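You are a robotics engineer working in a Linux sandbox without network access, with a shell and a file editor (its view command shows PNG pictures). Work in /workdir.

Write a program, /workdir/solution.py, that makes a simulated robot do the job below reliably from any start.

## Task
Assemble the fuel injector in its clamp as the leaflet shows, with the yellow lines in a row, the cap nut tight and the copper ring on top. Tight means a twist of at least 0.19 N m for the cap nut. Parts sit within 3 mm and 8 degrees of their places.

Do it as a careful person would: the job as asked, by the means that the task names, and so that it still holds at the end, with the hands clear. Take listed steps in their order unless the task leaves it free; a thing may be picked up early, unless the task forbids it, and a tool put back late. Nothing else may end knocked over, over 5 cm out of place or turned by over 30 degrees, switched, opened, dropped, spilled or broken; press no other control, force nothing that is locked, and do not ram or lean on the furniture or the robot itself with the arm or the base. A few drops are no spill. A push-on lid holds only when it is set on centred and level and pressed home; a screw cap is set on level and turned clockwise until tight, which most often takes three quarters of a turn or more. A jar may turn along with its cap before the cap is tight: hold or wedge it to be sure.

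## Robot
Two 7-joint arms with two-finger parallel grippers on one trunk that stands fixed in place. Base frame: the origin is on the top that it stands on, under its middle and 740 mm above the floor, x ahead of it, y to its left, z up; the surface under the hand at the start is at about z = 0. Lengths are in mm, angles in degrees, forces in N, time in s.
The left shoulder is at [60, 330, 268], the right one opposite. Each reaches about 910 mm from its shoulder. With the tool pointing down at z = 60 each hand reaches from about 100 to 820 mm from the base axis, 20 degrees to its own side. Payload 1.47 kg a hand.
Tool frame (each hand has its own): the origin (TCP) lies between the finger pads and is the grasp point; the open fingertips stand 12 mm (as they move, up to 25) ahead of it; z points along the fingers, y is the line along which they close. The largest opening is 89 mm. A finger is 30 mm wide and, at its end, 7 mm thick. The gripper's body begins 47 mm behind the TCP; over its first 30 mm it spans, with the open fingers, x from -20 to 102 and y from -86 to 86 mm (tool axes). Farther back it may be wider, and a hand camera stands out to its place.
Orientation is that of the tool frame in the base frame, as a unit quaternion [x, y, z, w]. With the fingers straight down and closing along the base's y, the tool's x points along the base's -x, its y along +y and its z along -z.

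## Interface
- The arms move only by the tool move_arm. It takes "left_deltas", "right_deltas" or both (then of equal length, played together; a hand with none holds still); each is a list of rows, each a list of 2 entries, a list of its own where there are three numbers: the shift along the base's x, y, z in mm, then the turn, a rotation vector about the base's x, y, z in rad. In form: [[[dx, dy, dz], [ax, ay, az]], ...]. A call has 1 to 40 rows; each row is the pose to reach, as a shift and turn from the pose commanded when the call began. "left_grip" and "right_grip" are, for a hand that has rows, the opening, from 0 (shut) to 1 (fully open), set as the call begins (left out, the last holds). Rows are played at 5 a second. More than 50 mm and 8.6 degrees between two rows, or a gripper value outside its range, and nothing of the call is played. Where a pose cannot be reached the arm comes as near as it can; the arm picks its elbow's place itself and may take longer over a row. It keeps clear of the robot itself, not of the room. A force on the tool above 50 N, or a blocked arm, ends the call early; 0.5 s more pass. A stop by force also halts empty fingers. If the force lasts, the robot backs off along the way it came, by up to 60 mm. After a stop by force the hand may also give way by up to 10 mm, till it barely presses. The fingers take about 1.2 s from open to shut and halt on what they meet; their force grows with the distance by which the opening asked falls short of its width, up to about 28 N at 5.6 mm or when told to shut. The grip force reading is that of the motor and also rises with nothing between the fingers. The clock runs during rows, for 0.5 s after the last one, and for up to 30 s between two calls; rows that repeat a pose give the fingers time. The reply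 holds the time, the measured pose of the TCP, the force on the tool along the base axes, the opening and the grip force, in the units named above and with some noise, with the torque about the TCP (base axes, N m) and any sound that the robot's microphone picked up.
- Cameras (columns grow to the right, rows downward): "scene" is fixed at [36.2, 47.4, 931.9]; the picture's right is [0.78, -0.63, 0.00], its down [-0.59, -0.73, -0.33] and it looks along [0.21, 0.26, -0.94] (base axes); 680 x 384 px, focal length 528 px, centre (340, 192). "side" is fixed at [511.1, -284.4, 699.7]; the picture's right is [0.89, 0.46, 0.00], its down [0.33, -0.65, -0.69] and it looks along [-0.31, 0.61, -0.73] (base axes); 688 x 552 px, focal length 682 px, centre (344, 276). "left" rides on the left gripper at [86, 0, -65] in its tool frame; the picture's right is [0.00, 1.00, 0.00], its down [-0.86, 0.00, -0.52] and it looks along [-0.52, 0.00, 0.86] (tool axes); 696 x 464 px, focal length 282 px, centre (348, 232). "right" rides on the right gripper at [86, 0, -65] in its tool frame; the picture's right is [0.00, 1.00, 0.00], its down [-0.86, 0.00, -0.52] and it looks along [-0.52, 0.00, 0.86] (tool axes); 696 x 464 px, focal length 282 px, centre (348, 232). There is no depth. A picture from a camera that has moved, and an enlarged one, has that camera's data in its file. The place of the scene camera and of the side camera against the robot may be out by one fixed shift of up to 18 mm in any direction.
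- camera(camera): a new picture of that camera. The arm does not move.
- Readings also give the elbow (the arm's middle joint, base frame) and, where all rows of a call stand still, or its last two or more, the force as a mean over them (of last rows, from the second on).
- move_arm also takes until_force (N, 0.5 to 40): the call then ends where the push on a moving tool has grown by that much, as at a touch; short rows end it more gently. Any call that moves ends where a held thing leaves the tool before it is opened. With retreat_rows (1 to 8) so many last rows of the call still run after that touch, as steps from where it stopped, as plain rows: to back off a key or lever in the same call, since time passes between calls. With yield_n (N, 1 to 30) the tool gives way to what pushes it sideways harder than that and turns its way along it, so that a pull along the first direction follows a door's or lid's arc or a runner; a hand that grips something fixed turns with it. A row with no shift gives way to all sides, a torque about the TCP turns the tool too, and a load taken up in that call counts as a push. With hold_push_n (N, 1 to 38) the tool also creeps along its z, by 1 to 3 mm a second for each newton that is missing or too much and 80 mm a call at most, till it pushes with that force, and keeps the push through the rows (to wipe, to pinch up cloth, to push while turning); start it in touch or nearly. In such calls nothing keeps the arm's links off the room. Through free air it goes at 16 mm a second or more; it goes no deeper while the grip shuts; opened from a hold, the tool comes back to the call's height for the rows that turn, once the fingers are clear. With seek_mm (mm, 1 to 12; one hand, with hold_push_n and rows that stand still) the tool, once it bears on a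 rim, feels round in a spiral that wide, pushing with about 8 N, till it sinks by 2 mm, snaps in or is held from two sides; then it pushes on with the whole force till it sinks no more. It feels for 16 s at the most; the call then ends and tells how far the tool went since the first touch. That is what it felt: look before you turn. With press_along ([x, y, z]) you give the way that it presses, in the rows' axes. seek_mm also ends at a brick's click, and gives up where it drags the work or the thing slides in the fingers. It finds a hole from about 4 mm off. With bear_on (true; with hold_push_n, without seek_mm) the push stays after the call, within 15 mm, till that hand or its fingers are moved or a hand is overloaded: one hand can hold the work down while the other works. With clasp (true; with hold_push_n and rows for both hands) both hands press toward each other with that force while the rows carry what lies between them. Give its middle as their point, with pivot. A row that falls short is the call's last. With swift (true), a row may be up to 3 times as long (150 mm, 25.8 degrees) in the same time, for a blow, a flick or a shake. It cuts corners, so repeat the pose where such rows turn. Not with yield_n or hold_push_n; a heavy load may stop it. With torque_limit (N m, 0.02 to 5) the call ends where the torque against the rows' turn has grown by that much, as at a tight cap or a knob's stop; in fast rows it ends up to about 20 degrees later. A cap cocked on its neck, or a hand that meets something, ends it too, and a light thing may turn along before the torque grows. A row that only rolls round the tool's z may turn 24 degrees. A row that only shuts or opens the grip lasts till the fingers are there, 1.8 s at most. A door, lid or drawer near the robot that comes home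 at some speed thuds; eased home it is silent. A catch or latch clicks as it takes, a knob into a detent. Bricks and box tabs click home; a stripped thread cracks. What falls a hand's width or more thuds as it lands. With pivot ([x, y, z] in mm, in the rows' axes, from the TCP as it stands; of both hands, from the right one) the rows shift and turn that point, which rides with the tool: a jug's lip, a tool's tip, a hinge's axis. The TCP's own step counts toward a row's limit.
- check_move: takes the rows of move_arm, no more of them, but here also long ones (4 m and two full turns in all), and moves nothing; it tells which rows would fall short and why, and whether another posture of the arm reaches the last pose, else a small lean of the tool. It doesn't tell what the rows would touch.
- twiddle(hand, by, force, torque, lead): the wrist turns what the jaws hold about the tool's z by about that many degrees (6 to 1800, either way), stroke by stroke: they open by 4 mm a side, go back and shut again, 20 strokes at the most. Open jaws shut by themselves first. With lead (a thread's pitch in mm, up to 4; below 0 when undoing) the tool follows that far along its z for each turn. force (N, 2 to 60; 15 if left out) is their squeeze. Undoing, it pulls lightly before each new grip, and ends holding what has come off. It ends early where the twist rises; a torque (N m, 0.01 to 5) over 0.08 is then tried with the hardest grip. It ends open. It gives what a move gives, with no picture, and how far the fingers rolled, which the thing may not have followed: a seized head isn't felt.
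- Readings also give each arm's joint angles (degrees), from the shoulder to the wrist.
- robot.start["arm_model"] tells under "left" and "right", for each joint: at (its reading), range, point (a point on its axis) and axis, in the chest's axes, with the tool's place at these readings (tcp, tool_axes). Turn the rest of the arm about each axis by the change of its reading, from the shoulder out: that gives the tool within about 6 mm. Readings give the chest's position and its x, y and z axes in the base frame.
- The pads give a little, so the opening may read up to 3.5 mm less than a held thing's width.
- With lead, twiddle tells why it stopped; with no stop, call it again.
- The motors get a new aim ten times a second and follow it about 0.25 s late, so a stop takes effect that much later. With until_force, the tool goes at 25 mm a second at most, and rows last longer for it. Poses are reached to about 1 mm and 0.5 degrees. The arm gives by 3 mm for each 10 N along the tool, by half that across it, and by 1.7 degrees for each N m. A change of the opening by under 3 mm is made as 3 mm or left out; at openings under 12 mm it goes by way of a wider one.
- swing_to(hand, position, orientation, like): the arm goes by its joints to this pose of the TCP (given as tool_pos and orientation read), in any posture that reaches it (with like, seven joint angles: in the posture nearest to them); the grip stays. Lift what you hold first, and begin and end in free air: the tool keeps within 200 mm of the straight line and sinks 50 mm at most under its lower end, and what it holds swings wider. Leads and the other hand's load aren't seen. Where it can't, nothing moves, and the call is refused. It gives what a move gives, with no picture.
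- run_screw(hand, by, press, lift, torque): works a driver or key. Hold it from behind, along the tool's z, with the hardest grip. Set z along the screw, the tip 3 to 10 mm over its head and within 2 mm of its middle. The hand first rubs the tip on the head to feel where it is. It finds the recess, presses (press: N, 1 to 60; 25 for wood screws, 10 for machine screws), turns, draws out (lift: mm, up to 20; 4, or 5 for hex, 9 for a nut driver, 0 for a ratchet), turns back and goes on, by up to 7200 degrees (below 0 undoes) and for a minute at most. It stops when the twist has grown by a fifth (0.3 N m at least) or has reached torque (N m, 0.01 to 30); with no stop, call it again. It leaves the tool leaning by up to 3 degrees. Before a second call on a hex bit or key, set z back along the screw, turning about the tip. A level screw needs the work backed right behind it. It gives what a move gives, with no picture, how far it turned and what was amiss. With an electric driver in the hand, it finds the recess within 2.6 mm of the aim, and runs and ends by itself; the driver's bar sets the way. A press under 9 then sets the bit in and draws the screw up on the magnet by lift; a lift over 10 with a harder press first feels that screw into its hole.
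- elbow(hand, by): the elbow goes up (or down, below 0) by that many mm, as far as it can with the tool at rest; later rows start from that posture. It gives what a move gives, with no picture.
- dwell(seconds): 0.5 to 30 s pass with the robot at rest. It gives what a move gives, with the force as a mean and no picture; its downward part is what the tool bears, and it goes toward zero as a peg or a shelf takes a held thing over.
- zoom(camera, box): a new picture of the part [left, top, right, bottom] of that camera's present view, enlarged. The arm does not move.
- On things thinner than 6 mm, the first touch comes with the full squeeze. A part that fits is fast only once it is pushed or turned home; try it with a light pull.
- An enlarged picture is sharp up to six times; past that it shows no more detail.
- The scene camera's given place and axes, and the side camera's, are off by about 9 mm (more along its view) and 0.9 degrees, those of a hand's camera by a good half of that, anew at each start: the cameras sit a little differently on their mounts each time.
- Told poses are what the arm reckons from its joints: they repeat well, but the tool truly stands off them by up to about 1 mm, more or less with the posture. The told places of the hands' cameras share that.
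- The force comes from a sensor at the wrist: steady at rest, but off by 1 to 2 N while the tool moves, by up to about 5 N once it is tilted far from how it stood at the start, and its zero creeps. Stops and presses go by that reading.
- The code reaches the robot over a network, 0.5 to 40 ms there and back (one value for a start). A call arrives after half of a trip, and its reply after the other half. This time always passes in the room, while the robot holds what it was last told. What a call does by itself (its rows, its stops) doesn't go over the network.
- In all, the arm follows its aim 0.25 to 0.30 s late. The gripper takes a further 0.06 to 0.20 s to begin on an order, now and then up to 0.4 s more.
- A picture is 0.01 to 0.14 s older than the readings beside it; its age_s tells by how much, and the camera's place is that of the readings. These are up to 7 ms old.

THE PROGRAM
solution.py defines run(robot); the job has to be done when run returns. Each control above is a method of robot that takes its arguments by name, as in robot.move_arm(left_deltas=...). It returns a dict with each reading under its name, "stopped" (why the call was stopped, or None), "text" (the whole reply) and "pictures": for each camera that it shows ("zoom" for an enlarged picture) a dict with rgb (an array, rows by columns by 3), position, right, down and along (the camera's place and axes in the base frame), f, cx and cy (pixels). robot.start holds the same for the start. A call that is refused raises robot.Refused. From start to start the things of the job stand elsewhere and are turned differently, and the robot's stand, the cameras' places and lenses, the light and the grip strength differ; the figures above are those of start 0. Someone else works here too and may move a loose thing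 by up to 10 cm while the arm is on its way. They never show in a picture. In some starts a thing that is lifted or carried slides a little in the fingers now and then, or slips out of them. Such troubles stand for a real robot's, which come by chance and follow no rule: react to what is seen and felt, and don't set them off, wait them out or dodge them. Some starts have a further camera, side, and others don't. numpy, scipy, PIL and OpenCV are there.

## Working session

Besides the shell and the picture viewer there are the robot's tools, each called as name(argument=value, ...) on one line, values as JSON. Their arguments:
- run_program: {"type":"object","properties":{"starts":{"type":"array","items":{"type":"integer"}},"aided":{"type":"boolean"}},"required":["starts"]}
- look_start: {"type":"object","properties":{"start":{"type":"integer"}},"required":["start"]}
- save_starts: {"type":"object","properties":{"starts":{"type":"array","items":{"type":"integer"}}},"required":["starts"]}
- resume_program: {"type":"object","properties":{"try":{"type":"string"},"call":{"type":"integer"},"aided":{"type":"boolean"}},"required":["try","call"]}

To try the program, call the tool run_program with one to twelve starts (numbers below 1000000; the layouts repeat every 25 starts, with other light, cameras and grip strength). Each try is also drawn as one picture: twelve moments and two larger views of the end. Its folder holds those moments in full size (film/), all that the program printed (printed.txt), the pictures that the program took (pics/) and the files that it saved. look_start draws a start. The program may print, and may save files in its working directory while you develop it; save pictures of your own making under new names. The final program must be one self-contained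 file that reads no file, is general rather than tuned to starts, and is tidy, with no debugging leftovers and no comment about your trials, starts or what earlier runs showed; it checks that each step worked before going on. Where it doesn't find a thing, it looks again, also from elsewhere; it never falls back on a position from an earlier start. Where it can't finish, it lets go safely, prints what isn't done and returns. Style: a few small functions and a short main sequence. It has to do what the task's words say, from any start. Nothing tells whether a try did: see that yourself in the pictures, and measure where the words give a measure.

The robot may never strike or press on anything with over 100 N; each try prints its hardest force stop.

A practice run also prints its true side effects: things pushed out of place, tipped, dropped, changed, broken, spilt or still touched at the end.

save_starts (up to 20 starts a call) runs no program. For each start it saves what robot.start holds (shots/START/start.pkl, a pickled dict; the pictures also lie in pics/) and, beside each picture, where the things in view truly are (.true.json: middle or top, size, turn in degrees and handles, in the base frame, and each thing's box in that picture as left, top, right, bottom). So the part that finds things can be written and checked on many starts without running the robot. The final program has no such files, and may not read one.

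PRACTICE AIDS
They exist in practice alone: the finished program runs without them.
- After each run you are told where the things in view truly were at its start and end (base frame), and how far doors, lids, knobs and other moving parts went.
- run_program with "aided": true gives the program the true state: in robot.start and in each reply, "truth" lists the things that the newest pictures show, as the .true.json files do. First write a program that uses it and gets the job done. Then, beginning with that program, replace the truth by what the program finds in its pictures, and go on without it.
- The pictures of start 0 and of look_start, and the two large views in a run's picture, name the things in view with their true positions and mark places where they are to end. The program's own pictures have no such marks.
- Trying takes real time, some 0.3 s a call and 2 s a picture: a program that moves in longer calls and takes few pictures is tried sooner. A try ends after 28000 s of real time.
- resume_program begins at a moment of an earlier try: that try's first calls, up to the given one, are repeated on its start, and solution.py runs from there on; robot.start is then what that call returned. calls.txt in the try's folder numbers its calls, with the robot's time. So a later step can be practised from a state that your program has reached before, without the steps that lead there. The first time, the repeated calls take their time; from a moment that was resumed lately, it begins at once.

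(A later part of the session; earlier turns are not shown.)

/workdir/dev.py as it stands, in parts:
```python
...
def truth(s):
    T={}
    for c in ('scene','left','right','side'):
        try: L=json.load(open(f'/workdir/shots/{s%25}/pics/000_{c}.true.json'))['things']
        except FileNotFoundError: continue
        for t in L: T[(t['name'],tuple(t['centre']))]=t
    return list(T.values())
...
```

View /workdir/v/a.png

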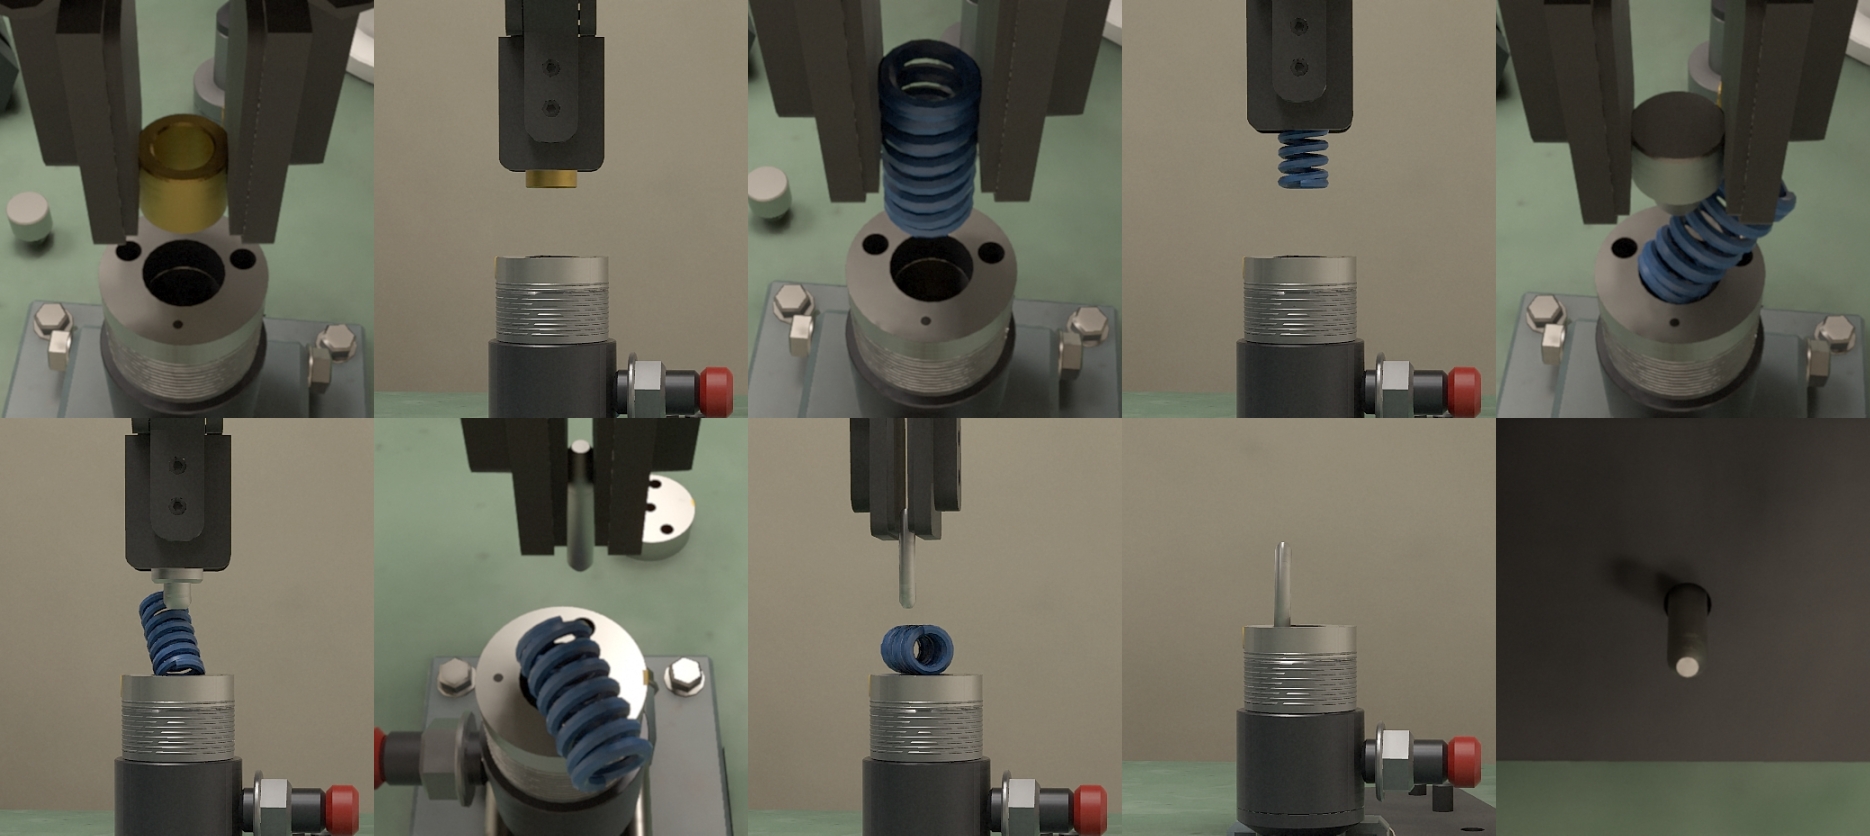

